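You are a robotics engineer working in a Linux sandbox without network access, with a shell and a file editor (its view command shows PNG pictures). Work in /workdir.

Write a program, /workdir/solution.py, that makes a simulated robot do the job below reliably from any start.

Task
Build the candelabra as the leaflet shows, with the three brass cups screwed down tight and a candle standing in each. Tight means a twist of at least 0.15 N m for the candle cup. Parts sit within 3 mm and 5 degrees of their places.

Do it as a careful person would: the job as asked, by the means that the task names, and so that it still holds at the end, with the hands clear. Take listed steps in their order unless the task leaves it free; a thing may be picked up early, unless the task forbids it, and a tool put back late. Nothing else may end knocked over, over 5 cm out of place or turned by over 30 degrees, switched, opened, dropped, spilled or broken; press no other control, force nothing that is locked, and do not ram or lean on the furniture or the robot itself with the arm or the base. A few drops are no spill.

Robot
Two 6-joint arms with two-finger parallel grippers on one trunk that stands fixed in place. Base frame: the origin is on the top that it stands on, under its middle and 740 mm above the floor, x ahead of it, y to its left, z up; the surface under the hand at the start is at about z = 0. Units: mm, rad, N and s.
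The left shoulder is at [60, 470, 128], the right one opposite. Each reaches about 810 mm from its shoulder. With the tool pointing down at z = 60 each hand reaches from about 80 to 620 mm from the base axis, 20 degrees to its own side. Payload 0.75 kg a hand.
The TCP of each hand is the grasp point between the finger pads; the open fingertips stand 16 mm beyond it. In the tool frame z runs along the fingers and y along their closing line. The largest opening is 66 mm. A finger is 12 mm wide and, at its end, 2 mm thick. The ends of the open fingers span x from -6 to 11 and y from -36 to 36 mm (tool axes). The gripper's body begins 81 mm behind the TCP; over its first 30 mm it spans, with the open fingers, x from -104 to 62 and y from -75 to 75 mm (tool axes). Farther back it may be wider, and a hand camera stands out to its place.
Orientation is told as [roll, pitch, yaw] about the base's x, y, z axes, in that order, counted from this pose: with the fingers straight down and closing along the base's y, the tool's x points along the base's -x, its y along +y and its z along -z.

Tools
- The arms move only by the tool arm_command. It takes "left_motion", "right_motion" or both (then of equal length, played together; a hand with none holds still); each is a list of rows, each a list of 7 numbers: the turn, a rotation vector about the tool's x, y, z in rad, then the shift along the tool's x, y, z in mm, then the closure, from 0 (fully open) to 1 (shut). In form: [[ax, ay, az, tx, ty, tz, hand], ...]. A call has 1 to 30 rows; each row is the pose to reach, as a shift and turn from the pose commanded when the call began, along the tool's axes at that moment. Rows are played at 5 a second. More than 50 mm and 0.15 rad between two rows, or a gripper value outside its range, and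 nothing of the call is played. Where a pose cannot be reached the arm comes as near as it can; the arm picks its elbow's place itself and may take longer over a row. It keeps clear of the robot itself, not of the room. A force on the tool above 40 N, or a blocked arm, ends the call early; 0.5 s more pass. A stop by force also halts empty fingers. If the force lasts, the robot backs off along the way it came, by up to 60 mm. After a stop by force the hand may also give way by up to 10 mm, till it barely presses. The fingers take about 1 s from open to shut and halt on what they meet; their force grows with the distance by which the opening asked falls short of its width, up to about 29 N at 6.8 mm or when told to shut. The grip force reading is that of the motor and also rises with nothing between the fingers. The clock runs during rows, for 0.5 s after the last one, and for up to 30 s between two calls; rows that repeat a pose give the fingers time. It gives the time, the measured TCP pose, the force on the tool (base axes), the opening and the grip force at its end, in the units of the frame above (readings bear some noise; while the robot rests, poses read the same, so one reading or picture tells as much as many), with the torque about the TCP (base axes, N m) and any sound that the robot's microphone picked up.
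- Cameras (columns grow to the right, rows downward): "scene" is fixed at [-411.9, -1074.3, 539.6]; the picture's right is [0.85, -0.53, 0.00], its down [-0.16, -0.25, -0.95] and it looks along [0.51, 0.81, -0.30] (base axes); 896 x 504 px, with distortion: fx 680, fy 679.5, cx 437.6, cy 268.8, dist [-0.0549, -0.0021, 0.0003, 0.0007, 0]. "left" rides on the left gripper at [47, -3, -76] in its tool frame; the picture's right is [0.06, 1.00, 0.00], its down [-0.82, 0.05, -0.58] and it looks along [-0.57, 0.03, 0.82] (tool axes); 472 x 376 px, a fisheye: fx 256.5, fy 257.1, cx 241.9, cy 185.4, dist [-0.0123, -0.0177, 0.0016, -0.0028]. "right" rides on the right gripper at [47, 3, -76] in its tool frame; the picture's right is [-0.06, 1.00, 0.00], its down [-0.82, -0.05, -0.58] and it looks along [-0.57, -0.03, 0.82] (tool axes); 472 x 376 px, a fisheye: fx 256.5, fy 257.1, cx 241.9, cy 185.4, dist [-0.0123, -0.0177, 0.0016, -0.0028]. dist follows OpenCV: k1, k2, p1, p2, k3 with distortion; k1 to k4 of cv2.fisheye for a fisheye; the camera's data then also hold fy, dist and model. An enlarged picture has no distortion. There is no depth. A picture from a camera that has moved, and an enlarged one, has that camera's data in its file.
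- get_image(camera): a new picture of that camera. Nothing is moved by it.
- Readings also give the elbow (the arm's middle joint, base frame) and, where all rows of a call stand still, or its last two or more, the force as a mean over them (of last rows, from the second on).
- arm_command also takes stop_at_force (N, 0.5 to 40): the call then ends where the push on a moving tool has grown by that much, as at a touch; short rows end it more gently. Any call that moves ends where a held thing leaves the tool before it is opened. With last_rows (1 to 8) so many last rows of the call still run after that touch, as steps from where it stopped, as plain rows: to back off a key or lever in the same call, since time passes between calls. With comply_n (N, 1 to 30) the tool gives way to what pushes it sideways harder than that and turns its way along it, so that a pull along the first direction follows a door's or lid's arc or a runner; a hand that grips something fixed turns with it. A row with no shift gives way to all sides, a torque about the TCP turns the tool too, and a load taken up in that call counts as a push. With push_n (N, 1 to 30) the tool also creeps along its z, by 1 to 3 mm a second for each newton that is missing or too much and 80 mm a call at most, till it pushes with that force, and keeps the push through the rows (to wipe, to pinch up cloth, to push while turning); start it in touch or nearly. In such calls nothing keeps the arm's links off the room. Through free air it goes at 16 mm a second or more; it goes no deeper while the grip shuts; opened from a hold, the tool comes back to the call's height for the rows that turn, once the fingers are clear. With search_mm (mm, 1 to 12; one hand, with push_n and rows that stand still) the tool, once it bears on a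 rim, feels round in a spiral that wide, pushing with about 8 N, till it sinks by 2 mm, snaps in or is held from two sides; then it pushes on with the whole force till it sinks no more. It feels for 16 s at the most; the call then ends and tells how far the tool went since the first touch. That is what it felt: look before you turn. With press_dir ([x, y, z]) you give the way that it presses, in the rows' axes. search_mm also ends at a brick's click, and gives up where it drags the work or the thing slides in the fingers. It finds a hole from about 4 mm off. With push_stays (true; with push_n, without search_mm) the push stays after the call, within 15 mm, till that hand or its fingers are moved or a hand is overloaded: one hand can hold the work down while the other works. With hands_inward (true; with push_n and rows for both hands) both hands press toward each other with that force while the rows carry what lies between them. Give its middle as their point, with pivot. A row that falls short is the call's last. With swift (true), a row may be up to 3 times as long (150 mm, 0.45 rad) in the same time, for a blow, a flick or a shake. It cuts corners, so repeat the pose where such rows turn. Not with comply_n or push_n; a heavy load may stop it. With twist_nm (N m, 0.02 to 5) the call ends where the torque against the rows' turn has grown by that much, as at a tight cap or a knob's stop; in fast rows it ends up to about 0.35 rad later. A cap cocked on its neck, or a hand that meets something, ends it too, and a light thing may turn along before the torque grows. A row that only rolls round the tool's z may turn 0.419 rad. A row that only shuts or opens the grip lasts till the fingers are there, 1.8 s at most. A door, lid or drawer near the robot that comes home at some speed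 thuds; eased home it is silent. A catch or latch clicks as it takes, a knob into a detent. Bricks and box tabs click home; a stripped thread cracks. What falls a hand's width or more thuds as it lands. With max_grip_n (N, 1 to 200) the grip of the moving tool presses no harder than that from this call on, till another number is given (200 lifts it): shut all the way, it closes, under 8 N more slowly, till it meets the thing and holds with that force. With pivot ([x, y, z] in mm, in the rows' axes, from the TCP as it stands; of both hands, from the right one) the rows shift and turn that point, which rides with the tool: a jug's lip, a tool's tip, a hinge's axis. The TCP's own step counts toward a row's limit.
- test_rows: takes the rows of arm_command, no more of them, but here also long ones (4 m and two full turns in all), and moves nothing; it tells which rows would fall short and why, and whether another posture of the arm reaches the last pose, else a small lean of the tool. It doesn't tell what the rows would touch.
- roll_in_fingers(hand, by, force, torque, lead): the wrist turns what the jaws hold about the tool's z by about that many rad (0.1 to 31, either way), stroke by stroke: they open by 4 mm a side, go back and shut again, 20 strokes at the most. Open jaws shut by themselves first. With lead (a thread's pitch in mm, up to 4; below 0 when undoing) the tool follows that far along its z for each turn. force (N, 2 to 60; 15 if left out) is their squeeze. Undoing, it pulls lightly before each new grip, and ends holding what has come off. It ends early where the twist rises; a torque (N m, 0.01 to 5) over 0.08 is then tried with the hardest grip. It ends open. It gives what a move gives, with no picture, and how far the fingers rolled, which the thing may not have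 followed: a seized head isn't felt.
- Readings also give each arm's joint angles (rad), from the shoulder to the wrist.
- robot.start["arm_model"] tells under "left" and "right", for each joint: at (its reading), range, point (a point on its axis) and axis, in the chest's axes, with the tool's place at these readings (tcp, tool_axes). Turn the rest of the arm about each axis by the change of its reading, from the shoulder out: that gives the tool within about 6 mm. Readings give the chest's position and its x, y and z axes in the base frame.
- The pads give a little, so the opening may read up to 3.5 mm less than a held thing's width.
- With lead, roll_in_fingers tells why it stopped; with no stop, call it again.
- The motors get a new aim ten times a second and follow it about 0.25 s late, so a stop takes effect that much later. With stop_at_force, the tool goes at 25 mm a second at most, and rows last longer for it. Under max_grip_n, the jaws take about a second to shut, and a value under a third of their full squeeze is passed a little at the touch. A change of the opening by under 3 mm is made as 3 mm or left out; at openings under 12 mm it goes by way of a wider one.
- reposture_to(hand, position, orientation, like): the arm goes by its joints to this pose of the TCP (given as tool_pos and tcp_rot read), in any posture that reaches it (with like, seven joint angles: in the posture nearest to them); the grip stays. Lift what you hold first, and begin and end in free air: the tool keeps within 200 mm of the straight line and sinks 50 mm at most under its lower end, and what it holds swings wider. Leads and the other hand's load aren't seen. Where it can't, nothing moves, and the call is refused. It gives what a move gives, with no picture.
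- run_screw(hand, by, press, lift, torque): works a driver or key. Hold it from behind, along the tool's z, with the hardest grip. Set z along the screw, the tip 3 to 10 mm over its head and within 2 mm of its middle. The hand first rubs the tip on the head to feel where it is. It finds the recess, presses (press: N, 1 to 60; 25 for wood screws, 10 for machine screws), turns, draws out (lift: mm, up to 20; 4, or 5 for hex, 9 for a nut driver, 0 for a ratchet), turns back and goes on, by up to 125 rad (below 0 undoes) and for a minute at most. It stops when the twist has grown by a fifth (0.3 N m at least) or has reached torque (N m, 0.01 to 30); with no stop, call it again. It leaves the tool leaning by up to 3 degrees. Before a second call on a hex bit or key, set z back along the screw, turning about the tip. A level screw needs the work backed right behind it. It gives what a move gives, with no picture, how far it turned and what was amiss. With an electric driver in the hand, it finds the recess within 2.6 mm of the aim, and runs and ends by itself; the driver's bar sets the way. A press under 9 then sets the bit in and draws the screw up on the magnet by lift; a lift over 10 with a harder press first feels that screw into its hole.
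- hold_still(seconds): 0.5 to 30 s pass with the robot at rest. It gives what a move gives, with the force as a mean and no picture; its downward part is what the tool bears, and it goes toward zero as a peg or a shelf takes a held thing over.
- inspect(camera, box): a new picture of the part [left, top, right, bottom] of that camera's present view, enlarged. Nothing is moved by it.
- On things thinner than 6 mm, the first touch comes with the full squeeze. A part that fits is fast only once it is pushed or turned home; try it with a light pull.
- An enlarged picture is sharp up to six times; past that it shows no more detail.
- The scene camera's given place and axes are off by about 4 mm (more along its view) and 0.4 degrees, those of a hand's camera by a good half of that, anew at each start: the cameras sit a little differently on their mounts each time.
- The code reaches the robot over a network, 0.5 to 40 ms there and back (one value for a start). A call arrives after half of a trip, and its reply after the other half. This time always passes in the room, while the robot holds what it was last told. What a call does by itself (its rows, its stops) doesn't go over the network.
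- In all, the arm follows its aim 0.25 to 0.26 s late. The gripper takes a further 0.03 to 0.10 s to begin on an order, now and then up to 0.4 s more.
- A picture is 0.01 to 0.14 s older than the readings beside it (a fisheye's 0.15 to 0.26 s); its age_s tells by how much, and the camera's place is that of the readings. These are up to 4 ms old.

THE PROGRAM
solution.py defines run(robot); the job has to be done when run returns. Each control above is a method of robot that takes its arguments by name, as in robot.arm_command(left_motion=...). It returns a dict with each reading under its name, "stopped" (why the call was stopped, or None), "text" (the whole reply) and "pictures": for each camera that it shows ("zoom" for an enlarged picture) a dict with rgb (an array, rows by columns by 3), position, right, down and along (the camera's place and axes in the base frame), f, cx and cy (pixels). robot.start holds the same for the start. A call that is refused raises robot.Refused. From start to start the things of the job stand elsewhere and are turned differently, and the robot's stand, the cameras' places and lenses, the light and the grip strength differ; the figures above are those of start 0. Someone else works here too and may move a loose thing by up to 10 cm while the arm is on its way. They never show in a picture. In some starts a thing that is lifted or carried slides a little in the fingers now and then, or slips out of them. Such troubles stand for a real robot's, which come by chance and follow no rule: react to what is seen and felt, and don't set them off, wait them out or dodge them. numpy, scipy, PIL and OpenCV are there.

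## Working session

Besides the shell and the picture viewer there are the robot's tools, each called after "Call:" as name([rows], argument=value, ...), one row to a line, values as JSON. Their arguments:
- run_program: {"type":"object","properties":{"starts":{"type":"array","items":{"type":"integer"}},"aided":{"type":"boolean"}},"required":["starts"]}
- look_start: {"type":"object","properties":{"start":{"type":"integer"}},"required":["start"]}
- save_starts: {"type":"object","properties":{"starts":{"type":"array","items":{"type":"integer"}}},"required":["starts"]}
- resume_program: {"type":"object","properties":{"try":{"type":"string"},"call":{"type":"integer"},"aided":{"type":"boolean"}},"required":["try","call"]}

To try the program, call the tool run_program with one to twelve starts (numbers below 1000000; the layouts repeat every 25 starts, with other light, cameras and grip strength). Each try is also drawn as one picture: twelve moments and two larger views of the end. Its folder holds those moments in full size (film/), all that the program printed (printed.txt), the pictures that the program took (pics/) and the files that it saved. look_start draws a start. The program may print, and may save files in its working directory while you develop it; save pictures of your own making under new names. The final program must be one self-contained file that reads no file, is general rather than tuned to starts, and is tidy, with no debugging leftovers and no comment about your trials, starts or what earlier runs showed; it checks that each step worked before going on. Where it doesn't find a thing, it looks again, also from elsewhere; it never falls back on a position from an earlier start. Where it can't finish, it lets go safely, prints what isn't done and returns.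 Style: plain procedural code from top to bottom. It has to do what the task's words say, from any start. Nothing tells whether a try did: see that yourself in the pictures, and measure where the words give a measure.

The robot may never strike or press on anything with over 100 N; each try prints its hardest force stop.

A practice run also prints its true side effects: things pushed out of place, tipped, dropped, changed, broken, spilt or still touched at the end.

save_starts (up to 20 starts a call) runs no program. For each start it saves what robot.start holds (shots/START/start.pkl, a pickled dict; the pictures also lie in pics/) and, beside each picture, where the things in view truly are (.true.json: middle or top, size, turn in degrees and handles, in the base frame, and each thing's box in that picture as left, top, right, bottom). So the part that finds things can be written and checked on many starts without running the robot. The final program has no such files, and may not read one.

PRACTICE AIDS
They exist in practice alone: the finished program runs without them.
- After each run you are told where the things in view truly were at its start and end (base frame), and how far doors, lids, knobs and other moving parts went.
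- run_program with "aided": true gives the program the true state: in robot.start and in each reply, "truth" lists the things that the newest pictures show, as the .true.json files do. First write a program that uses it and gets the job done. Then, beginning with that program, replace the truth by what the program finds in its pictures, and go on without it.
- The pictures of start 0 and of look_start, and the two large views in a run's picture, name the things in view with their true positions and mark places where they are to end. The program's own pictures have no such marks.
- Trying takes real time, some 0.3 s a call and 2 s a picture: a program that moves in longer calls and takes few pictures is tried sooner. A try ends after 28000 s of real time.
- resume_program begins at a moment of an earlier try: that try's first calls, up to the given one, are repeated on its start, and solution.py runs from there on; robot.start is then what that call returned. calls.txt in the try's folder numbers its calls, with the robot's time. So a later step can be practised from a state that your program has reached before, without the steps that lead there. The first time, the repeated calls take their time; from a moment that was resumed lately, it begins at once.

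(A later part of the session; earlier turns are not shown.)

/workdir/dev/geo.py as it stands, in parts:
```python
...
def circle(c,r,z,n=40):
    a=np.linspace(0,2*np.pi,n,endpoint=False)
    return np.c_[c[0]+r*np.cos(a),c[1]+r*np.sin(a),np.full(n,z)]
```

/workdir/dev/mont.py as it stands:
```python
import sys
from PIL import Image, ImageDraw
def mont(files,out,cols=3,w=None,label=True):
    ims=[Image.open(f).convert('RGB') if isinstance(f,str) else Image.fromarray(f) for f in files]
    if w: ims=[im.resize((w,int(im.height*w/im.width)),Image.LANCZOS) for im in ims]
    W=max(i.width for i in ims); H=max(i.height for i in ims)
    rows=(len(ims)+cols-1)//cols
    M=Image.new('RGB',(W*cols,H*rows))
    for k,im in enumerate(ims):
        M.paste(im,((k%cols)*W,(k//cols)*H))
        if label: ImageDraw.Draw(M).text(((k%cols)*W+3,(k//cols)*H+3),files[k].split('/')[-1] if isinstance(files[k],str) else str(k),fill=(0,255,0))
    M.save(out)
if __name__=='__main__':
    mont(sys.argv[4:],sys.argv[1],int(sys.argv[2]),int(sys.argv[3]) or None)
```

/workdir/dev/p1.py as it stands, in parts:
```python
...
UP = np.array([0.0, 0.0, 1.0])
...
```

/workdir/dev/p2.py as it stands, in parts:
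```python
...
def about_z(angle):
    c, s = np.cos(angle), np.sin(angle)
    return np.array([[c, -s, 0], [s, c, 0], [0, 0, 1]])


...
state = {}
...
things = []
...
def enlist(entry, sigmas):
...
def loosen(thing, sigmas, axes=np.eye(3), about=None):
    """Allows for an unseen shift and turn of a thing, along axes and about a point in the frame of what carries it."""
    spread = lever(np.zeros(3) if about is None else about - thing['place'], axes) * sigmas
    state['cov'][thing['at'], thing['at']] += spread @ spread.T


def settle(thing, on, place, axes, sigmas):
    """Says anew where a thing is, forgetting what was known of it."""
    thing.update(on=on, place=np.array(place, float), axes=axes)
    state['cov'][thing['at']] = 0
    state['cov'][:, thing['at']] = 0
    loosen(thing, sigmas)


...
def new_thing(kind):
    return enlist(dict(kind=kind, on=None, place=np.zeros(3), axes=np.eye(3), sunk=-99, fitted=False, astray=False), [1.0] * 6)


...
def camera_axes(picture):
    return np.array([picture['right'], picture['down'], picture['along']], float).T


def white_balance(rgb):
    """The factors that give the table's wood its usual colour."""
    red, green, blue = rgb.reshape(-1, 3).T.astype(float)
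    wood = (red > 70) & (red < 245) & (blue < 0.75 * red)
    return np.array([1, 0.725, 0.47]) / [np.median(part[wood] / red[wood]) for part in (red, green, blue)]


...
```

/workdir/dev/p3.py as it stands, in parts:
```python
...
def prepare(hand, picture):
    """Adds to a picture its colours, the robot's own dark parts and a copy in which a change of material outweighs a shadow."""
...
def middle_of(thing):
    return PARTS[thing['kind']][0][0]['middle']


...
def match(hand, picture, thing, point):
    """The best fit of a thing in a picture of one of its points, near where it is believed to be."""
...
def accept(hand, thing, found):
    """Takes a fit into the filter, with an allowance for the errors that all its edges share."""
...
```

```bash
cd /workdir; grep -n -A14 '=== s_pans' runs/031_start44/log.txt | cut -c1-210;  grep -n -B22 -A12 'TROUBLE the hand' runs/031_start44/log.txt | cut -c1-210; grep -c ' NO' runs/031_start44/log.txt; grep offsets runs/031_start44/log.txt
```

```text
285:=== s_pans: call 256 t 331.5
286-[329] way 28 2 [17, 173]
287-[336] way 28 0 [163, 93]
288-[339]  see#132 l foot ok q0.78 s1 sh1.0 mv[ 5.3 -3.  -2.9][-0.1 -0.1 -0.1] d328 err[13.9 -4.3  0. ] true[246.0, 41.0, 83.0] tilt0/0 yaw-79.0
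289-[339]  see#133 l arm ok q0.75 s1 sh1.0 mv[ 0.5 -0.6  0.2][ 0.  1. -1.] d218 err[16.8  2.3  0.4] true[246.0, 41.0, 125.0] tilt0/0 yaw26.0
290-[339] grip pan q0 cost 1.6 0.0
291-[342] way 28 0 [93, 46]
292-[345]  see#134 l pan ok q0.93 s2 sh1.0 mv[0.1 1.3 2. ][ 0.  -0.1 -0. ] d157 err[12.1  2.6 -0.5] true[198.0, 315.0, 19.0] tilt0/0 yaw180.0
293-[345]    home [-0.5 -0.4 34.5] [-0.4 -0.1 -0.3]
294-[347]    home [0.6 0.5 0.3] [-0.   0.2  0. ]
295-[347]  see#135 l pan ok q0.92 s0 sh1.0 mv[0.  0.  0.4][ 0.1 -0.  -0. ] d124 err[12.3  1.9 -1.1] true[198.0, 315.0, 19.0] tilt0/0 yaw180.0
296-[347]    home [ 0.1  0.1 28.4] [-0.1  0.2  0. ]
297-[350]    home [0.5 0.9 0.6] [-0.3 -0.2  0.3]
298-[350]  see#136 l pan ok q0.90 s0 sh0.9 mv[-0.3  0.2  0.1][ 0. -0. -0.] d99 err[12.3  1.8 -1.3] true[198.0, 315.0, 19.0] tilt0/0 yaw180.0
299-[350]    home [-0.   0.3  0.5] [-0.3 -0.1  0.4]
387-[424]   offset [-0.1 -0.1  4. ] [-0.1 -0.2] [-1.5, 6.2, -1.5]
388-[427]  see#171 l arm ok q0.67 s0 sh0.5 mv[ 0.  -0.  -0.3][ 0. -0.  0.] d101 err[16.9  2.4 -0.1] true[246.0, 41.0, 125.0] tilt0/0 yaw26.0
389-[427]  see#172 l pan ok q0.86 s0 sh0.9 mv[ 0. -0. -0.][0. 0. 0.] d97 err[17.2  1.5 -0.4] true[165.0, 1.0, 150.0] tilt1/1 yaw-155.0
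390-[427]   offset [-0.3 -0.5 -7.1] [0.2 1.1] [-0.1, 0.9, 2.8]
391-[427]   offset [-0.3 -0.5 -7.1] [0.2 1.1] [-0.1, 0.9, 2.8]
392-[428]   offset [ -0.7  -0.9 -13.2] [0.2 1.8] [0.4, -1.1, 4.5]
393-[432]  see#173 l foot ok q0.81 s0 sh1.0 mv[-0.2 -0.1  0. ][-0. -0. -0.] d289 err[16.3  1.9 -0. ] true[246.0, 41.0, 83.0] tilt0/0 yaw-79.0
394-[432]  see#174 l arm ok q0.78 s0 sh1.0 mv[-0.1 -0.   0.1][ 0.   0.2 -0.3] d190 err[16.7  2.2 -0.1] true[246.0, 41.0, 125.0] tilt0/0 yaw26.0
395-[432]  see#175 l pan ok q0.86 s1 sh0.9 mv[-0.4 -0.9  0.2][-0.  0.  0.] d137 err[17.7  1.2  0.7] true[165.0, 1.0, 143.0] tilt0/0 yaw-155.0
396-[432] placed pan [ 0.3  0.2 -1. ] [0. 0.] True
397-[432] grip pan q0 cost 3.2 0.0
398-[434] way 28 3 [34, 18]
399-[440]  see#176 l pan ok q0.93 s1 sh0.9 mv[ 0.6 -0.9 -0.1][0.1 0.1 0. ] d156 err[11.1  1.9 -1. ] true[198.0, 485.0, 19.0] tilt0/0 yaw180.0
400-[440]    home [ 0.7  0.2 33.8] [ 0.2 -0.5 -0.3]
401-[442]    home [-0.4 -0.   0.2] [0.  0.1 0.2]
402-[442]  see#177 l pan ok q0.91 s0 sh0.9 mv[ 0.1 -0.1  0.2][0.1 0.  0. ] d124 err[10.7  2.  -1.2] true[198.0, 485.0, 19.0] tilt0/0 yaw180.0
403-[442]    home [-0.3 -0.1 28. ] [-0.   0.1  0.2]
404-[444]    home [-0.7 -0.2  6.7] [-0.1  0.3  0.1]
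405-[445]    home [-0.8 -0.2  6.6] [-0.1  0.3  0.1]
406-[446]    home [-1.  -0.2  6.5] [-0.1  0.3  0.1]
407-[446]    home [-1.  -0.2  6.5] [-0.1  0.3  0.1]
408-[446]    home [-1.1 -0.3  6.4] [-0.1  0.3  0.1]
409:[447] TROUBLE the hand does not get to the pan
410-[450] way 28 0 [14, 87]
411-[454]  see#178 l foot ok q0.76 s0 sh1.0 mv[ 0.8 -0.5 -0.8][-0.1 -0.  -0. ] d329 err[16.1  1.5 -0. ] true[246.0, 41.0, 83.0] tilt0/0 yaw-79.0
412-[454]  see#179 l arm ok q0.65 s0 sh0.7 mv[ 0.1 -0.1 -0.1][ 0.1 -0.1  0.1] d219 err[16.8  3.3 -0.1] true[246.0, 41.0, 125.0] tilt0/0 yaw26.0
413-[454] way 28 0 [87, 142]
414-[462] try pan 1.29 at [208. 487.  12.] [0. 0. 1.]
415-[462]  see#180 l pan ok q0.91 s0 sh1.0 mv[ 0.  -1.3  0.9][-0.  0.  0.] d413 err[ 9.7  2.4 -0.8] true[198.0, 485.0, 19.0] tilt0/0 yaw180.0
416-[462]  see#181 l pan ok q0.91 s0 sh1.0 mv[-0.  -1.3  0.9][-0.  0.  0.] d413 err[ 9.7  2.4 -0.8] true[198.0, 485.0, 19.0] tilt0/0 yaw180.0
417-[462] grip pan q0 cost 3.4 0.0
418-[466] way 28 0 [142, 16]
419-[470]  see#182 l pan ok q0.91 s0 sh1.0 mv[-0.3  0.   0.4][0.1 0.  0. ] d156 err[ 9.9  2.  -1.3] true[198.0, 485.0, 19.0] tilt0/0 yaw180.0
420-[470]    home [-0.6 -1.1 33.6] [ 0.3 -0.1  0.2]
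421-[472]    home [-0.4 -0.8 -0.2] [-0.   0.1 -0.2]
26
left offsets [ -3.5   3.2   5.4  45.2 -55.4 -39.1] [ 1.  -1.5 -1.5] cam [-5.3 -0.1  1.1]
right offsets [  3.2   8.1  -3.8 -66.3 -16.3  14.3] [0.9 2.7 0.3] cam [0.3 0.1 0.1]
```

```bash
cd /workdir; cat runs/030_start44/printed.txt; ls runs/030_start44/pics/*.png | tail -8; python3 dev/mont.py dev/a.png 4 400 $(ls runs/030_start44/pics/*.png | tail -8); sed -n 404,450p runs/031_start44/log.txt | cut -c1-200; grep -n ' NO' runs/031_start44/log.txt | cut -c1-200
```

```text
Stopped: the arm is not where it was expected
Not done, as these parts are not fitted: pan, pan, pan, cup, cup, cup, candle, candle, candle
runs/030_start44/pics/246_zoom.png
runs/030_start44/pics/253_zoom.png
runs/030_start44/pics/254_zoom.png
runs/030_start44/pics/255_zoom.png
runs/030_start44/pics/259_zoom.png
runs/030_start44/pics/260_zoom.png
runs/030_start44/pics/261_zoom.png
runs/030_start44/pics/262_zoom.png
[444]    home [-0.7 -0.2  6.7] [-0.1  0.3  0.1]
[445]    home [-0.8 -0.2  6.6] [-0.1  0.3  0.1]
[446]    home [-1.  -0.2  6.5] [-0.1  0.3  0.1]
[446]    home [-1.  -0.2  6.5] [-0.1  0.3  0.1]
[446]    home [-1.1 -0.3  6.4] [-0.1  0.3  0.1]
[447] TROUBLE the hand does not get to the pan
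[450] way 28 0 [14, 87]
[454]  see#178 l foot ok q0.76 s0 sh1.0 mv[ 0.8 -0.5 -0.8][-0.1 -0.  -0. ] d329 err[16.1  1.5 -0. ] true[246.0, 41.0, 83.0] tilt0/0 yaw-79.0
[454]  see#179 l arm ok q0.65 s0 sh0.7 mv[ 0.1 -0.1 -0.1][ 0.1 -0.1  0.1] d219 err[16.8  3.3 -0.1] true[246.0, 41.0, 125.0] tilt0/0 yaw26.0
[454] way 28 0 [87, 142]
[462] try pan 1.29 at [208. 487.  12.] [0. 0. 1.]
[462]  see#180 l pan ok q0.91 s0 sh1.0 mv[ 0.  -1.3  0.9][-0.  0.  0.] d413 err[ 9.7  2.4 -0.8] true[198.0, 485.0, 19.0] tilt0/0 yaw180.0
[462]  see#181 l pan ok q0.91 s0 sh1.0 mv[-0.  -1.3  0.9][-0.  0.  0.] d413 err[ 9.7  2.4 -0.8] true[198.0, 485.0, 19.0] tilt0/0 yaw180.0
[462] grip pan q0 cost 3.4 0.0
[466] way 28 0 [142, 16]
[470]  see#182 l pan ok q0.91 s0 sh1.0 mv[-0.3  0.   0.4][0.1 0.  0. ] d156 err[ 9.9  2.  -1.3] true[198.0, 485.0, 19.0] tilt0/0 yaw180.0
[470]    home [-0.6 -1.1 33.6] [ 0.3 -0.1  0.2]
[472]    home [-0.4 -0.8 -0.2] [-0.   0.1 -0.2]
[472]  see#183 l pan ok q0.91 s0 sh0.9 mv[ 0.3 -0.  -0.2][0.1 0.  0. ] d123 err[10.2  1.8 -1.5] true[198.0, 485.0, 19.0] tilt0/0 yaw180.0
[472]    home [-0.4 -0.6 27.4] [-0.1  0.1 -0.3]
[474]    home [-1.1 -0.1 -0.6] [-0.1  0.   0.1]
[474]  see#184 l pan ok q0.85 s0 sh0.9 mv[-0.3  0.1  0.1][0.1 0.  0. ] d98 err[10.1  2.  -1.4] true[198.0, 485.0, 19.0] tilt0/0 yaw180.0
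[474]    home [-1.3 -0.1 -1.1] [-0.1  0.1  0.2]
[476]    home [-1.   0.3 -1.6] [-0.1  0.1  0.2]
[478] gap 50.8 32.4
[478]  see#185 l pan ok q0.86 s0 sh0.8 mv[-0.7  0.  -0.3][ 0.1 -0.  -0. ] d96 err[10.4  2.8 -1.3] true[198.0, 484.0, 19.0] tilt0/0 yaw180.0
[478] hold [-0.2  0.1 -1.9] [-0.2  0.4  0.3]
[480]  see#186 l pan ok q0.88 s0 sh0.8 mv[ 0.   0.  -0.1][ 0.2 -0.  -0. ] d96 err[ 9.6  1.7 -0.9] true[198.0, 484.0, 51.0] tilt0/0 yaw-180.0
[480] hold [-0.2  0.1 -2. ] [-0.1  0.5  0.3]
[480] way 28 3 [11, 5]
[488]  see#187 l pan ok q0.87 s0 sh1.0 mv[-0.1 -0.3  0.3][0. 0. 0.] d97 err[16.6  4.1 -1.2] true[370.0, 89.0, 186.0] tilt0/0 yaw-164.0
[488]  see#188 l foot NO err[16.3  3.  -0. ] true[246.0, 41.0, 83.0] tilt0/0 yaw-79.0
[488]  see#189 l arm ok q0.93 s0 sh0.9 mv[-0.5 -0.6 -0.1][-0.  -0.1 -0.1] d162 err[16.8  3.4 -0.2] true[246.0, 41.0, 125.0] tilt0/0 yaw26.0
[488]  see#190 l arm ok q0.91 s0 sh0.9 mv[-0.  -0.5  0.2][ 0.  0. -0.] d127 err[16.6  3.2 -0.2] true[246.0, 41.0, 125.0] tilt0/0 yaw26.0
[491]   offset [-0.2  0.3 14.7] [ 0.2 -1.7] [8.7, -12.2, 2.5]
[491]  see#191 l arm ok q0.64 s0 sh0.5 mv[ 0.1 -0.4  0.2][0. 0. 0.] d121 err[16.5  3.1 -0.2] true[246.0, 41.0, 125.0] tilt0/0 yaw26.0
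[491]  see#192 l pan ok q0.86 s0 sh0.9 mv[-0.  -0.   0.1][-0. -0. -0.] d97 err[16.6  3.5 -1.4] true[326.0, 82.0, 172.0] tilt2/2 yaw-164.0
[491]   offset [-0.   0.3 14.6] [ 0.2 -1.8] [8.7, -12.2, 2.5]
[491]   offset [-0.   0.3 14.6] [ 0.2 -1.8] [8.7, -12.2, 2.5]
[491]   offset [-0.   0.3 14.6] [ 0.2 -1.8] [8.7, -12.2, 2.5]
[493]   offset [-0.7 -1.4  3.2] [-0.3 -0.6] [-3.7, 5.0, -1.7]
[493]  see#193 l arm ok q0.69 s0 sh0.6 mv[-0.2 -0.1  0.1][0. 0. 0.] d110 err[16.4  3.1 -0.2] true[246.0, 41.0, 125.0] tilt0/0 yaw26.0
[493]  see#194 l pan ok q0.86 s0 sh0.9 mv[-0.  -0.   0.1][-0. -0. -0.] d97 err[16.2  3.9 -0.9] true[326.0, 80.0, 160.0] tilt1/1 yaw-163.0
[493]   offset [-0.6 -1.2  3. ] [-0.3 -0.6] [-3.7, 5.0, -1.7]
[495]   offset [-1.5  0.   3.2] [-0.3 -0.2] [-4.5, 6.3, -3.6]
[496]   offset [-0.2 -0.4  3.9] [-0.1 -0.4] [1.2, -0.9, 1.1]
[497]   offset [-0.2 -0.4  3.9] [-0.1 -0.4] [0.2, -1.7, -0.8]
36:[45]  see#21 l cup NO q0.39 s1 sh1.0 mv[ 1.8 -1.7  1.7][0.  0.1 0. ] d330 err[9.9 6.6 2. ] true[282.0, 315.0, 30.0] tilt0/0 yaw180.0
37:[45]  see#22 l cup NO q0.38 s1 sh1.0 mv[ 1.7 -1.3  1. ][0. 0. 0.] d296 err[8.4 6.2 2.6] true[282.0, 400.0, 30.0] tilt0/0 yaw180.0
45:[54]  see#29 l cup NO q0.38 s0 sh1.0 mv[ 0.3 -0.1 -0.4][-0. -0. -0.] d332 err[9.9 4.7 1.1] true[282.0, 485.0, 30.0] tilt0/0 yaw180.0
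73:[88]  see#45 r stem NO err[10.3 -6.8  1.7] true[195.0, -200.0, 50.0] tilt0/0 yaw180.0
111:[140]  see#65 r foot NO q0.04 s1 sh1.0 mv[ 1.6 -0.8 -0.2][-0. -0. -0.] d287 err[ 22.6 -92.6   0. ] true[239.0, 128.0, 83.0] tilt0/0 yaw-109.0
113:[143]  see#66 r foot NO q0.03 s0 sh1.0 mv[ 0.2 -0.1 -0. ][0. 0. 0.] d287 err[ 22.6 -92.6   0. ] true[239.0, 128.0, 83.0] tilt0/0 yaw-109.0
114:[143]  see#67 r foot NO q0.03 s0 sh1.0 mv[ 0.2 -0.7 -0.1][ 0.1  0.  -0. ] d287 err[ 22.6 -92.6   0. ] true[239.0, 128.0, 83.0] tilt0/0 yaw-109.0
115:[143]  see#68 r foot NO q0.04 s1 sh1.0 mv[3.7 1.5 0.3][ 0.  -0.1 -0.1] d287 err[ 22.6 -92.6   0. ] true[239.0, 128.0, 83.0] tilt0/0 yaw-109.0
116:[143]  see#69 r foot NO q0.07 s3 sh1.0 mv[13.9 11.9  9. ][ 0.3 -0.1 -0.3] d292 err[ 22.6 -92.6   0. ] true[239.0, 128.0, 83.0] tilt0/0 yaw-109.0
376:[420]  see#167 l arm NO err[16.9  2.4 -0.1] true[246.0, 41.0, 125.0] tilt0/0 yaw26.0
435:[488]  see#188 l foot NO err[16.3  3.  -0. ] true[246.0, 41.0, 83.0] tilt0/0 yaw-79.0
634:[711]  see#234 l cup NO q0.21 s3 sh0.9 mv[ 0.  -2.3 -0.6][-1.7 -0.1 -0.1] d96 err[11.1  3.6 14.5] true[282.0, 400.0, 50.0] tilt1/1 yaw-179.0
643:[722]  see#240 l arm NO err[17.   1.8 -0.1] true[247.0, 40.0, 125.0] tilt0/0 yaw24.0
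649:[725]  see#242 l arm NO err[17.   1.8 -0.1] true[247.0, 40.0, 125.0] tilt0/0 yaw24.0
658:[732]  see#244 l arm NO err[17.   1.8 -0.1] true[247.0, 40.0, 125.0] tilt0/0 yaw24.0
668:[757]  see#250 l arm NO err[16.9  1.7 -0.1] true[246.0, 40.0, 125.0] tilt0/0 yaw24.0
679:[786]  see#253 l arm NO err[16.2  2.6 -0.1] true[246.0, 39.0, 125.0] tilt0/0 yaw24.0
688:[813]  see#256 l arm NO err[16.   2.3 -0.1] true[246.0, 39.0, 125.0] tilt0/0 yaw25.0
767:[896]  see#272 l arm NO err[17.   2.2 -0. ] true[245.0, 39.0, 125.0] tilt0/0 yaw25.0
771:[898]  see#274 l arm NO err[16.   2.2 -0. ] true[246.0, 39.0, 125.0] tilt0/0 yaw25.0
777:[908]  see#277 l arm NO err[16.1  2.4 -0. ] true[246.0, 39.0, 125.0] tilt0/0 yaw24.0
917:[1092]  see#299 r foot NO err[14.3 -3.5  0. ] true[246.0, 39.0, 83.0] tilt0/0 yaw-81.0
918:[1092]  see#300 r arm NO err[14.5 -3.3  0. ] true[246.0, 39.0, 125.0] tilt0/0 yaw23.0
943:[1113]  see#308 r foot NO err[13.1 -4.5  0. ] true[246.0, 39.0, 83.0] tilt0/0 yaw-81.0
944:[1113]  see#309 r arm NO q0.39 s0 sh0.9 mv[0.3 0.1 0.3][-0.  -0.4  0.1] d146 err[13.3 -4.3  0.1] true[246.0, 39.0, 125.0] tilt0/0 yaw23.0
964:[1139]  see#317 r foot NO err[14.5 -3.9  0. ] true[246.0, 39.0, 83.0] tilt0/0 yaw-81.0
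```

View /workdir/dev/a.png

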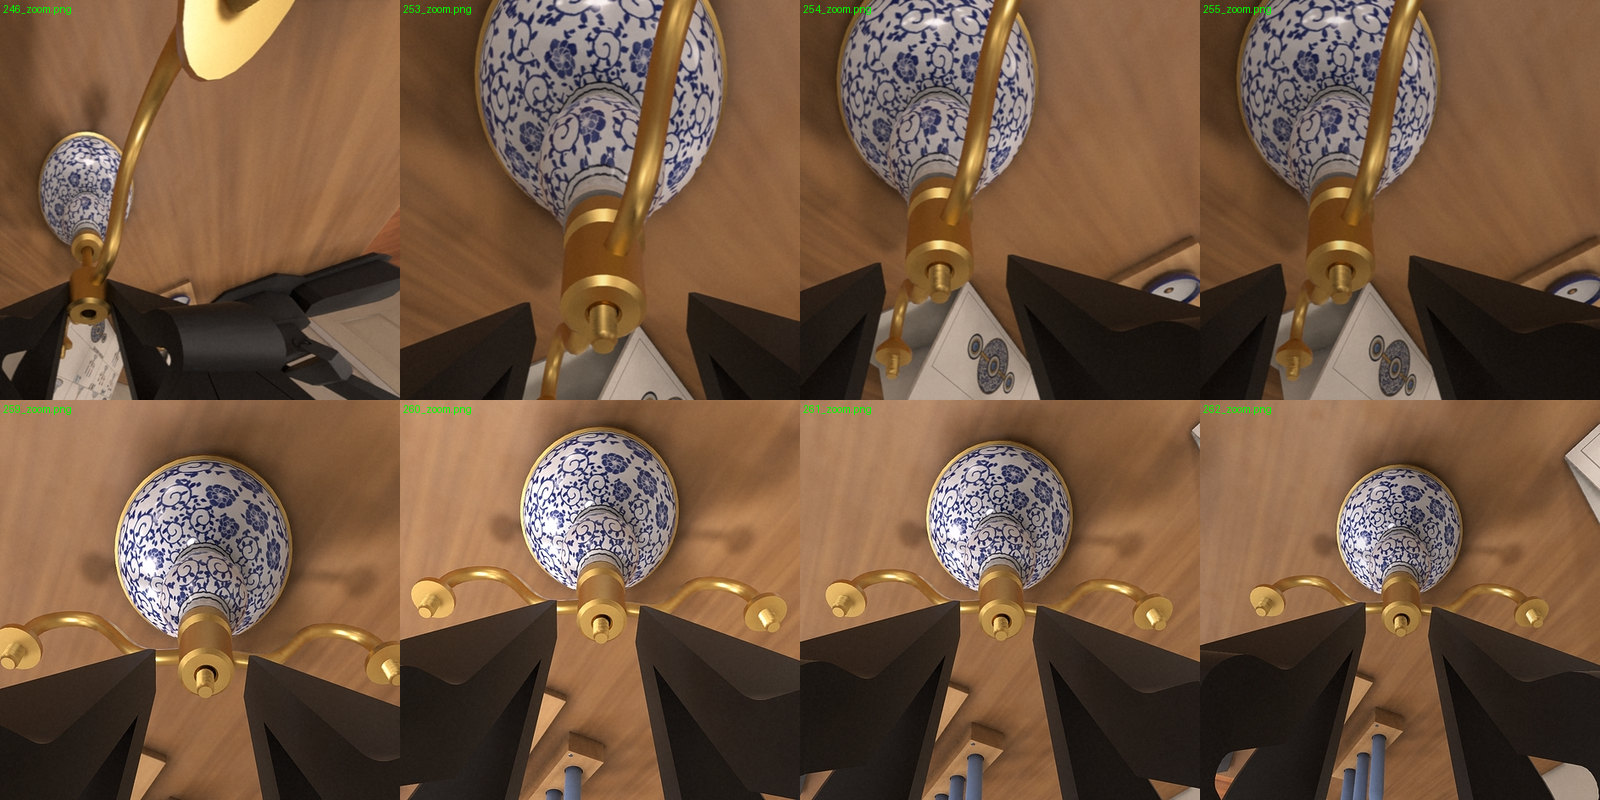

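```bash
cd /workdir; cat runs/030_start44/pics/260_zoom.json; echo; cat runs/030_start44/pics/000_left.json; echo; cat dev/twide.py; sed -n 1,130p runs/030_start44/calls.txt | awk '{printf "%s:%s:%s ", $1,$2,substr($4,1,1)}'
```

```text
{"position": [203.1, 145.8, 324.5], "right": [0.8893, 0.4553, -0.0444], "down": [0.3705, -0.6598, 0.6537], "along": [0.2683, -0.5979, -0.7554], "f": 445.2, "cx": 229.9, "cy": 350.9, "age_s": 0.176}
{"position": [255.9, 181.4, 355.6], "right": [-0.055, 0.9985, 0.0103], "down": [0.8222, 0.0393, 0.5679], "along": [0.5666, 0.0397, -0.8231], "f": 256.5, "cx": 241.9, "cy": 185.4, "fy": 257.1, "dist": [-0.0123, -0.0177, 0.0016, -0.0028], "model": "fisheye", "age_s": 0.192}
import sys, pickle, glob, time
src=''.join(open(f'/workdir/dev/p{i}.py').read() for i in range(1,7))
exec(src)
def trace(*a): pass
NAMES = {'candelabra foot': ('foot', 83), 'china stem': ('stem', 37.5), 'brass collar': ('collar', 7), 'brass arm': ('arm', 2), 'drip pan': ('pan', 6.5), 'candle cup': ('cup', 18), 'dinner candle': ('candle', 70)}
state.update(cov=np.zeros((0,0)),entries=[])
bad=n=0; t0=time.time()
for f in sys.argv[1:]:
    for k,w in enumerate(pickle.load(open(f+'/dev.pkl','rb')).get('wide',[])):
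        if not w['truth']: continue
        pic=dict(w['pic']); pic['rgb']=cv2.imdecode(pic['png'],1)
        hand=dict(tint=w['tint'],camera=dict(on=None,place=w['camera'][0],axes=w['camera'][1]))
        prepare(hand,pic)
        st=np.array(w['station']); out=[]
        kinds={}
        for t in w['truth']:
            if t['name'] in NAMES and np.abs(np.array(t['centre'][:2])-st).max()<135:
                kind,h=NAMES[t['name']]
                if (kind=='foot')!=(np.hypot(*(st-[260,120]))<130 and k==0) and kind=='foot': continue
                if t['centre'][2]-h>45: continue
                kinds.setdefault(kind,[]).append(np.array(t['centre'])-UP*h)
        for kind,ps in kinds.items():
            c=candidates(hand,pic,dict(kind=kind,sunk=30 if kind=='candle' else -99),st,140)
            o=w['camera'][0]
            def off(p,q): return np.linalg.norm(np.cross(unit(q-o),p-o))
            tol=45 if kind=='foot' else 22 if k<2 else 14
            for p in ps:
                m=[(i,s) for i,(s,pl,ax) in enumerate(c) if off(pl,p)<tol]
                n+=1; bad+=not m or m[0][0]>len(ps)+2
                out.append(f"{kind}:{m[0][0]}/{m[0][1]:.2f}" if m else f"{kind}:MISS")
        print(f.split('/')[-1],k,pic['rgb'].shape[:2],round(pic['f']),' '.join(out))
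print(bad,'of',n,round(time.time()-t0),'s')
1:1.8:a 2:3.3:a 3:6.9:a 4:9.5:a 5:10.0:i 6:10.3:i 7:10.9:i 8:15.9:a 9:17.1:a 10:17.6:i 11:22.5:a 12:23.5:a 13:24.0:i 14:27.8:a 15:28.3:i 16:33.1:a 17:33.8:a 18:34.3:i 19:34.8:i 20:35.1:i 21:35.3:i 22:35.6:i 23:35.8:i 24:36.0:i 25:36.6:i 26:36.8:i 27:37.0:i 28:37.3:i 29:37.5:i 30:37.8:i 31:42.6:a 32:43.5:a 33:44.0:i 34:44.3:i 35:44.5:i 36:44.8:i 37:45.0:i 38:45.2:i 39:50.0:a 40:52.2:a 41:52.7:i 42:53.0:i 43:53.1:i 44:53.3:i 45:53.6:i 46:53.8:i 47:56.4:a 48:56.9:i 49:57.4:i 50:57.8:i 51:60.5:a 52:61.0:i 53:65.9:a 54:67.1:a 55:67.6:i 56:72.0:a 57:72.5:i 58:75.3:a 59:75.8:i 60:78.6:i 61:79.3:i 62:80.2:i 63:80.5:i 64:81.0:i 65:81.2:i 66:81.4:i 67:81.6:i 68:81.9:i 69:82.1:i 70:85.3:a 71:85.8:i 72:86.0:i 73:86.2:i 74:86.3:i 75:86.5:i 76:91.3:a 77:93.6:a 78:94.1:i 79:94.3:i 80:94.5:i 81:94.7:i 82:94.9:i 83:95.1:i 84:99.8:a 85:102.1:a 86:106.7:a 87:107.7:a 88:108.1:i 89:109.8:a 90:110.3:i 91:112.0:a 92:113.0:a 93:113.5:i 94:115.1:a 95:115.6:i 96:117.8:a 97:118.3:i 98:121.6:a 99:122.1:i 100:123.7:a 101:124.8:a 102:126.2:a 103:128.3:a 104:128.8:i 105:132.6:a 106:136.4:a 107:136.9:i 108:139.6:a 109:140.1:i 110:142.9:a 111:143.4:i 112:143.6:i 113:145.2:a 114:149.8:a 115:150.3:i 116:152.0:a 117:152.5:i 118:154.2:a 119:154.7:i 120:156.7:a 121:157.2:i 122:159.4:a 123:159.8:i 124:164.5:a 125:165.0:i 126:165.1:i 127:165.3:i 128:166.8:a 129:167.3:i 130:167.4:i 
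```

```bash
cd /workdir; cat > dev/t2.py <<'E'
import sys, json
exec(''.join(open(f'/workdir/dev/p{i}.py').read() for i in range(1,8)))
def trace(*a): pass
def load(p):
    d=json.load(open(p+'.json')); d['rgb']=cv2.imread(p+'.png')[...,::-1].copy(); return d
D='/workdir/runs/030_start44/pics/'
ims=[]
for name,side in (('260','left'),('261','left'),('262','left'),('254','right'),('255','right')):
    state.clear(); state.update(cov=np.zeros((0,0)),entries=[]); things.clear()
    pic=load(D+name+'_zoom')
    hand=dict(tint=white_balance(load(D+'000_'+side)['rgb']))
    hand['camera']=enlist(dict(on=None,place=np.array(pic['position']),axes=camera_axes(pic)),[1e-3]*3+[1e-5]*3)
    prepare(hand,pic)
    foot=new_thing('foot'); things.append(foot); settle(foot,None,[248,41,0],np.eye(3),[12,12,8,.05,.05,.01])
    f=match(hand,pic,foot,middle_of(foot))
    print(name,'foot',f['quality'],f['surprise']); accept(hand,foot,f)
    for k,z in (('stem',34),('collar',109),('arm',123)):
        t=new_thing(k); things.append(t); settle(t,foot,UP*z,about_z(np.radians(26)),[.5,.5,1,.01,.01,.1])
    for sig in (0.1,0.3):
        loosen(t,[0,0,0,0,0,sig])
        f=match(hand,pic,t,middle_of(t))
        print('  arm',f['quality'],f['surprise'],f['share'],f['move'][:3].round(1),np.degrees(f['move'][3:]).round(1))
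    im=pic['rgb'].copy(); im[~pic['clear']]//=3
    for u,h in zip(f['at'],f['hits']): cv2.circle(im,tuple(np.int32(u*16)),14,(0,255,0) if h>.5 else (255,0,0),-1,cv2.LINE_AA,4)
    ims.append(im)
cv2.imwrite('/workdir/dev/a.png',np.hstack(ims[:4])[...,::-1])
E
python3 dev/t2.py
```

```text
260 foot 0.5400892578605523 2.289802899163658
  arm 0.2918806291399205 1.1991163854470086 0.9767441860465116 [ 0.   1.5 -0.7] [ 0.3 -3.   3.6]
  arm 0.27920441812353264 0.5666117047438137 0.9847715736040609 [-0.5  0.8 -1. ] [ 0.2  1.2 -1.5]
261 foot 0.5514190205139995 2.131978150034105
  arm 0.7253204677611265 7.824012781270479 0.9628571428571429 [1.3 3.4 1.4] [ 1.9 -1.2  0.9]
  arm 0.725915038758464 7.812123021611321 0.9628571428571429 [1.3 3.4 1.4] [ 1.9 -1.2  0.9]
262 foot 0.5206723542966119 1.9724651427010034
  arm 0.301291803754515 0.4416275088174203 0.9874213836477987 [0.7 0.  0.2] [ 0.1  1.4 -2. ]
  arm 0.28087500821289757 0.7731853072949961 0.9809523809523809 [0.6 0.8 0.9] [ 0.4  1.1 -1.5]
254 foot 0.382974067092404 0.7632064040697513
  arm 0.2038227742422948 0.6414697652454088 0.8731707317073171 [ 0.5  0.6 -0.3] [-0.4 -4.7  3.5]
  arm 0.21447217312013733 0.12494058564410884 0.8839506172839506 [0.1 0.1 0.3] [-0.1 -4.2  3.2]
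255 foot 0.3860048424368394 0.675000252936107
  arm 0.2881865486286373 3.047607096185147 0.9504132231404959 [-1.7  0.6 -0.8] [-0.2 -0.1  0.9]
  arm 0.24588449780971913 1.3215860221725297 0.9327956989247311 [-1.1  0.6 -0.5] [-0.2 -0.7  0.7]
```

View /workdir/dev/a.png

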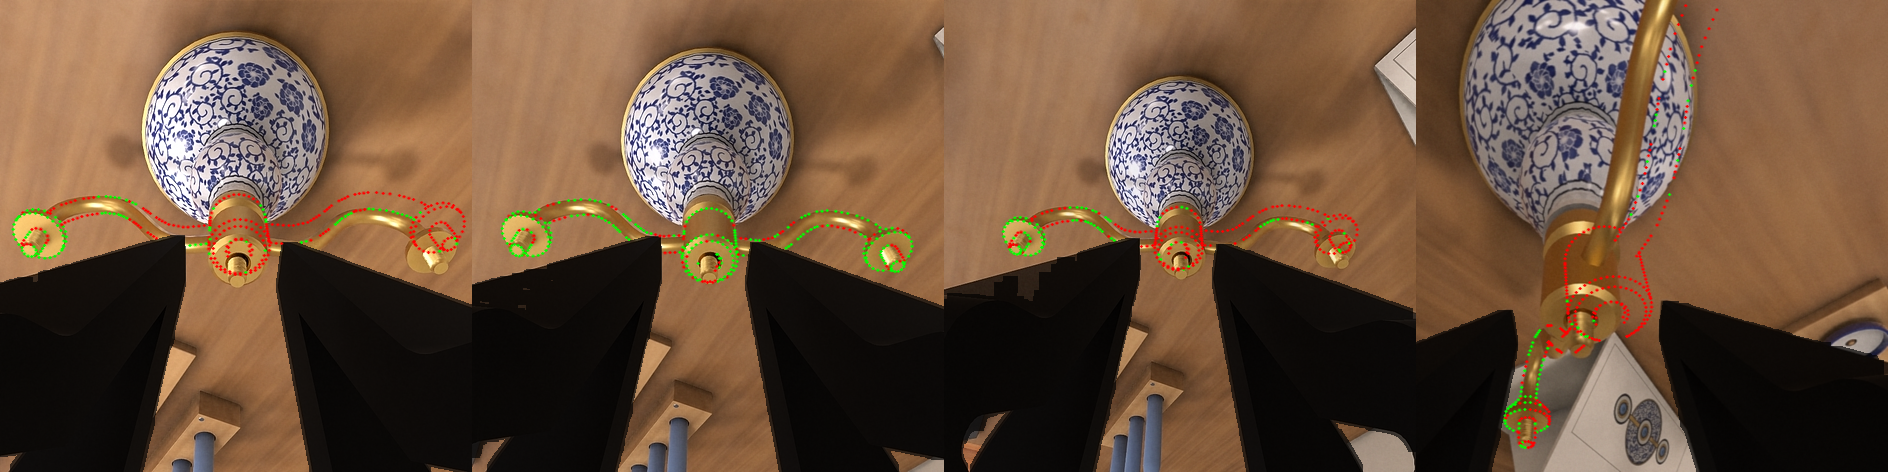

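```bash
cd /workdir; cat dev/wides.py; python3 dev/wides.py 3 029_start2:? 029_start3:? 029_start0:? 2>&1 | cut -c1-160 | head -70
```

```text
import pickle, cv2, numpy as np, sys
ims = []
for spec in sys.argv[2:]:
    run, k = spec.split(':')
    w = pickle.load(open(f'/workdir/runs/{run}/dev.pkl', 'rb'))['wide']
    if k == '?':
        print(run, [(i, x['side'][0], *np.round(x['station']).astype(int).tolist()) for i, x in enumerate(w)][:30]); continue
    im = cv2.imdecode(w[int(k)]['pic']['png'], 1)[::-1, ::-1, ::-1].copy()
    cv2.putText(im, spec, (5, 20), 0, 0.6, (0, 255, 0), 2)
    ims.append(cv2.resize(im, (440, 440)))
if ims:
    n = int(sys.argv[1])
    ims += [ims[0] * 0] * (-len(ims) % n)
    cv2.imwrite('/workdir/dev/a.png', np.vstack([np.hstack(ims[i:i + n]) for i in range(0, len(ims), n)]))
029_start2 [(0, 'l', 260, 120), (1, 'l', 265, 375), (2, 'r', 305, -295), (3, 'r', 305, -295), (4, 'r', 322, -206), (5, 'r', 322, -206), (6, 'r', 322, -76), (7, 
029_start3 [(0, 'l', 260, 120), (1, 'l', 265, 375), (2, 'r', 305, -295), (3, 'r', 305, -295), (4, 'l', 308, 322), (5, 'l', 337, 254), (6, 'l', 337, 254), (7, 'l
029_start0 [(0, 'l', 260, 120), (1, 'l', 265, 375), (2, 'r', 305, -295), (3, 'r', 305, -295), (4, 'r', 221, -49), (5, 'r', 221, -49), (6, 'r', 221, 81), (7, 'r'
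```

```bash
cd /workdir; python3 dev/wides.py 4 029_start2:2 029_start2:4 029_start2:5 029_start3:1 029_start3:4 029_start3:5 029_start3:8 029_start0:4
```

```text
(no output)
```

View /workdir/dev/a.png

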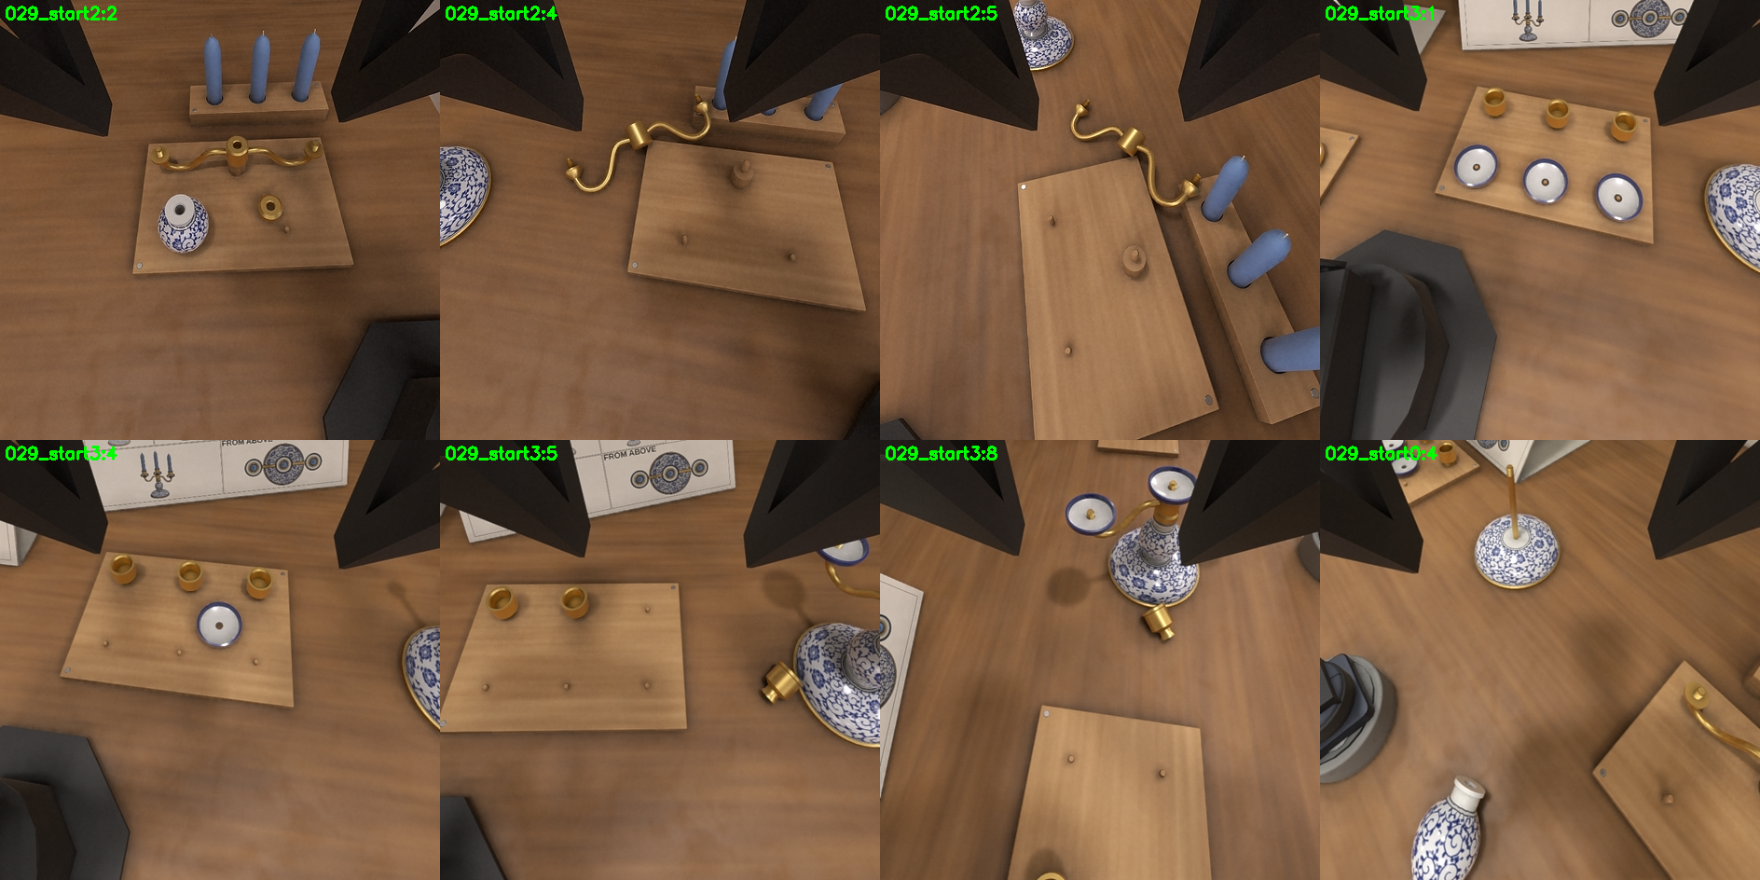

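```bash
cd /workdir; grep -A32 'DROP arm' runs/029_start2/log.txt | cut -c1-190; echo; grep -A42 'DROP cup' runs/029_start3/log.txt | cut -c1-190
```

```text
DROP arm [ 322.2 -206.5  174.1]
NEWKEY {'heard': 'thud'}
[257] TROUBLE dropped on purpose
[260] way 28 0 [144, 90]
[265]  see#105 r foot ok q0.77 s0 sh1.0 mv[ 0.3 -0.3  0. ][ 0.1 -0.  -0. ] d330 err[ 5.3 -1.2  0. ] true[257.0, 43.0, 83.0] tilt0/0 yaw-73.0
[265] way 28 0 [90, 174]
[269] way 28 0 [174, 162]
[271] try arm 0.68 at [ 351. -195.   20.] [0.8 0.6 0. ]
[271]  see#106 r arm NO q0.28 s0 sh1.0 mv[-0.2 -0.8 -5.4][-1.9 -1.1  1.5] d459 err[ 7.8 -3.4 -4.5] true[345.0, -190.0, 24.0] tilt71/90 yaw-58.0
[271] try arm 0.53 at [ 347. -191.   39.] [0. 0. 1.]
[271]  see#107 r arm NO q0.19 s1 sh1.0 mv[ 1.1 -1.5 -5.3][ 3.   3.9 -6.1] d422 err[ 2.3 -1.2 16.6] true[345.0, -190.0, 24.0] tilt71/0 yaw-58.0
[271] try arm 0.48 at [ 373. -175.   18.] [-0.8 -0.6  0. ]
[271]  see#108 r arm NO q0.17 s1 sh1.0 mv[1.  1.5 1.7][-2.9 -3.  -2.4] d467 err[26.9 14.2 -6. ] true[345.0, -190.0, 24.0] tilt71/90 yaw-58.0
[271] try arm 0.47 at [ 365. -189.   38.] [0. 0. 1.]
[271]  see#109 r arm NO q0.13 s2 sh0.8 mv[ 3.4 -3.3  0.1][ 0.1  5.8 -3. ] d437 err[20.2  0.8 16.4] true[345.0, -190.0, 24.0] tilt71/0 yaw-58.0
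[271] try arm 0.46 at [ 346. -185.   39.] [0. 0. 1.]
[271]  see#110 r arm NO q0.09 s0 sh1.0 mv[-2.  -1.1 -0.2][-0.   2.7 -0.4] d427 err[ 1.2  4.5 16.6] true[345.0, -190.0, 24.0] tilt71/0 yaw-58.0
[271] try arm 0.45 at [ 355. -173.   20.] [ 0.6 -0.8  0. ]
[271]  see#111 r arm NO q0.11 s2 sh1.0 mv[-5.   3.3  6.3][-1.7  2.7  1.5] d470 err[10.9 15.4 -4.4] true[345.0, -190.0, 24.0] tilt71/90 yaw-58.0
[271] way 28 0 [162, 170]
[287] try arm 0.65 at [ 347. -193.   19.] [0.8 0.6 0. ]
[287]  see#112 r arm NO q0.28 s1 sh1.0 mv[-1.1  1.4  5.2][ 1.8 -5.8 -1.6] d465 err[ 3.7 -1.8 -4.6] true[345.0, -190.0, 24.0] tilt71/90 yaw-58.0
[287] try arm 0.50 at [ 356. -195.   39.] [0. 0. 1.]
[287]  see#113 r arm NO q0.10 s0 sh1.0 mv[ 0.6 -1.7 -4.1][-0.4  0.8  2.6] d420 err[10.8 -5.2 17.2] true[345.0, -190.0, 24.0] tilt71/0 yaw-58.0
[287] try arm 0.44 at [ 347. -161.   18.] [ 0.8 -0.6  0. ]
[287]  see#114 r arm NO q0.06 s0 sh1.0 mv[ 2.3 -0.6 -0.1][ 0.2 -0.7 -1.2] d467 err[ 3.1 27.5 -6.3] true[345.0, -190.0, 24.0] tilt71/90 yaw-58.0
[287] try arm 0.44 at [ 352. -151.   18.] [ 0.2 -1.   0. ]
[287]  see#115 r arm NO q0.06 s1 sh0.9 mv[-2.6 -0.9 -3.3][-1.2  2.1 -3.1] d467 err[ 7.9 37.1 -6.3] true[345.0, -190.0, 24.0] tilt71/90 yaw-58.0
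[287] try arm 0.43 at [ 358. -197.   39.] [0. 0. 1.]
[287]  see#116 r arm NO q0.07 s1 sh1.0 mv[ 0.1 -0.3 -0.9][ 0.8  5.8 -5.6] d423 err[13.3 -7.4 17.2] true[345.0, -190.0, 24.0] tilt71/0 yaw-58.0
[287] try arm 0.43 at [ 304. -168.   39.] [0. 0. 1.]
[287]  see#117 r arm NO q0.07 s1 sh1.0 mv[ 1.3 -1.8 -4.7][-1.  -2.8 -0.1] d427 err[-41.1  21.7  16.7] true[345.0, -190.0, 24.0] tilt71/0 yaw-58.0
[287] way 28 0 [170, 100]

DROP cup [336.9 253.8 199.8]
NEWKEY {'heard': 'thud'}
[476] TROUBLE dropped on purpose
[479] way 28 0 [104, 84]
[481]  see#195 l foot ok q0.74 s0 sh1.0 mv[-0.5  0.   0.1][-0. -0. -0.] d330 err[ 7.   3.5 -0. ] true[256.0, 40.0, 83.0] tilt0/0 yaw-100.0
[481]  see#196 l arm ok q0.66 s0 sh1.0 mv[ 0.  -0.1  0.3][ 0.1 -0.   0. ] d220 err[ 6.6  2.8 -0.1] true[256.0, 41.0, 125.0] tilt0/0 yaw24.0
[481] way 28 0 [84, 170]
[485] way 28 0 [170, 167]
[488] try cup 0.75 at [254. 126.  42.] [ 0.  0. -1.]
[488]  see#197 l cup NO q0.19 s0 sh1.0 mv[ 2.2  1.  -1.9][-1.   1.4  1.4] d430 err[ 5.9  2.  10. ] true[248.0, 124.0, 14.0] tilt70/180 yaw31.0
[488] try cup 0.73 at [253. 132.   6.] [0. 0. 1.]
[488]  see#198 l cup NO q0.17 s0 sh1.0 mv[-0.5  0.2 -3.4][ 3.3 -0.7 -0.7] d428 err[5.  7.8 9.9] true[248.0, 124.0, 14.0] tilt70/0 yaw31.0
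[488] try cup 0.71 at [239. 146.  21.] [ 0.7 -0.7  0. ]
[488]  see#199 l cup NO q0.32 s3 sh1.0 mv[-2.9  4.7 -4.7][-2.2 -6.8  4. ] d428 err[3.4 9.2 6.9] true[248.0, 124.0, 14.0] tilt70/90 yaw31.0
[488] try cup 0.65 at [272. 153.  21.] [-0.7 -0.7  0. ]
[488]  see#200 l cup NO q0.22 s1 sh1.0 mv[-0.7  2.5 -6.5][-1.4 -3.9  6.2] d427 err[11.  16.1  6.9] true[248.0, 124.0, 14.0] tilt70/90 yaw31.0
[488] try cup 0.62 at [277. 136.  21.] [-0.9 -0.4  0. ]
[488]  see#201 l cup NO q0.25 s2 sh1.0 mv[ 2.9 -1.7  5.3][-1.4  6.5 -6. ] d441 err[12.   4.7  7. ] true[248.0, 124.0, 14.0] tilt70/90 yaw31.0
[488] try cup 0.60 at [289. 262.  21.] [-0. -1.  0.]
[488]  see#202 l cup NO q0.21 s1 sh1.0 mv[ 2.3 -0.1  0.8][-0.  -2.8 -3.3] d426 err[ -43.  -105.5   -8.7] true[332.0, 350.0, 30.0] tilt0/90 yaw180.0
[488] way 28 0 [167, 167]
[497] try cup 0.55 at [232. 271.  21.] [-0. -1.  0.]
[497]  see#203 l cup NO q0.09 s0 sh1.0 mv[-0.3 -0.4 -1.9][ 0.8  0.5 -0. ] d439 err[-15.8 129.2   7. ] true[248.0, 124.0, 14.0] tilt70/90 yaw31.0
[497] try cup 0.55 at [206. 262.  21.] [1. 0. 0.]
[497]  see#204 l cup NO q0.08 s8 sh1.0 mv[-6.3  9.2 12.3][-0.5  1.5  0.1] d447 err[-107.9  -87.7   -9.1] true[332.0, 350.0, 30.0] tilt0/90 yaw180.0
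[497] try cup 0.54 at [207. 249.  21.] [1. 0. 0.]
[497]  see#205 l cup NO q0.09 s0 sh1.0 mv[-1.5  1.  -0.4][ 0.4 -0.8 -0.6] d443 err[-23.2 124.6   7.1] true[248.0, 124.0, 14.0] tilt70/90 yaw31.0
[497] try cup 0.54 at [244. 120.  21.] [0.9 0.4 0. ]
[497]  see#206 l cup NO q0.17 s3 sh0.7 mv[-6.2 -0.6 -9.3][ 0.  -1.5  1.2] d495 err[12.9  3.   7.5] true[248.0, 124.0, 14.0] tilt70/90 yaw31.0
[497] try cup 0.54 at [243. 149.  21.] [ 0.7 -0.7  0. ]
[497]  see#207 l cup NO q0.44 s1 sh0.7 mv[ 2.5 -0.5 -0.5][-1.4 -2.6  3.6] d496 err[ 7.9 12.8  7.3] true[248.0, 124.0, 14.0] tilt70/90 yaw31.0
[497] try cup 0.52 at [262. 150.  21.] [-0. -1.  0.]
[497]  see#208 l cup NO q0.18 s0 sh0.7 mv[-0.3  1.5 -2.1][-1.  -2.3  1.8] d497 err[14.   8.2  7.4] true[248.0, 124.0, 14.0] tilt70/90 yaw31.0
[497] way 28 0 [167, 156]
[508] try cup 0.66 at [250. 337.  21.] [-1.  0.  0.]
[508]  see#209 l cup NO q0.06 s0 sh1.0 mv[ 0.2  0.  -0.8][-3.9 -0.7 -1.4] d407 err[-99.8 -13.3  -9.2] true[332.0, 350.0, 30.0] tilt0/90 yaw180.0
[508] try cup 0.65 at [249. 322.  21.] [-1.  0.  0.]
[508]  see#210 l cup NO q0.06 s0 sh1.0 mv[0.6 0.3 1.1][-3.9 -1.1 -1. ] d409 err[-100.8  -28.1   -9.2] true[332.0, 350.0, 30.0] tilt0/90 yaw180.0
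[508] try cup 0.65 at [249. 363.  21.] [-1.  0.  0.]
[508]  see#211 l cup NO q0.22 s1 sh1.0 mv[-0.8  0.1  1.4][-7.1 -1.6 -2.1] d411 err[-100.9   13.    -9.1] true[332.0, 350.0, 30.0] tilt0/90 yaw180.0
[508] try cup 0.57 at [328. 246.  20.] [1. 0. 0.]
[508]  see#212 l cup NO q0.16 s0 sh1.0 mv[-0.5 -0.4 -1.1][ 0.1  0.3 -0.3] d449 err[  13.9 -104.3   -9.7] true[332.0, 350.0, 30.0] tilt0/90 yaw180.0
[508] try cup 0.52 at [214. 320.  21.] [1. 0. 0.]
```

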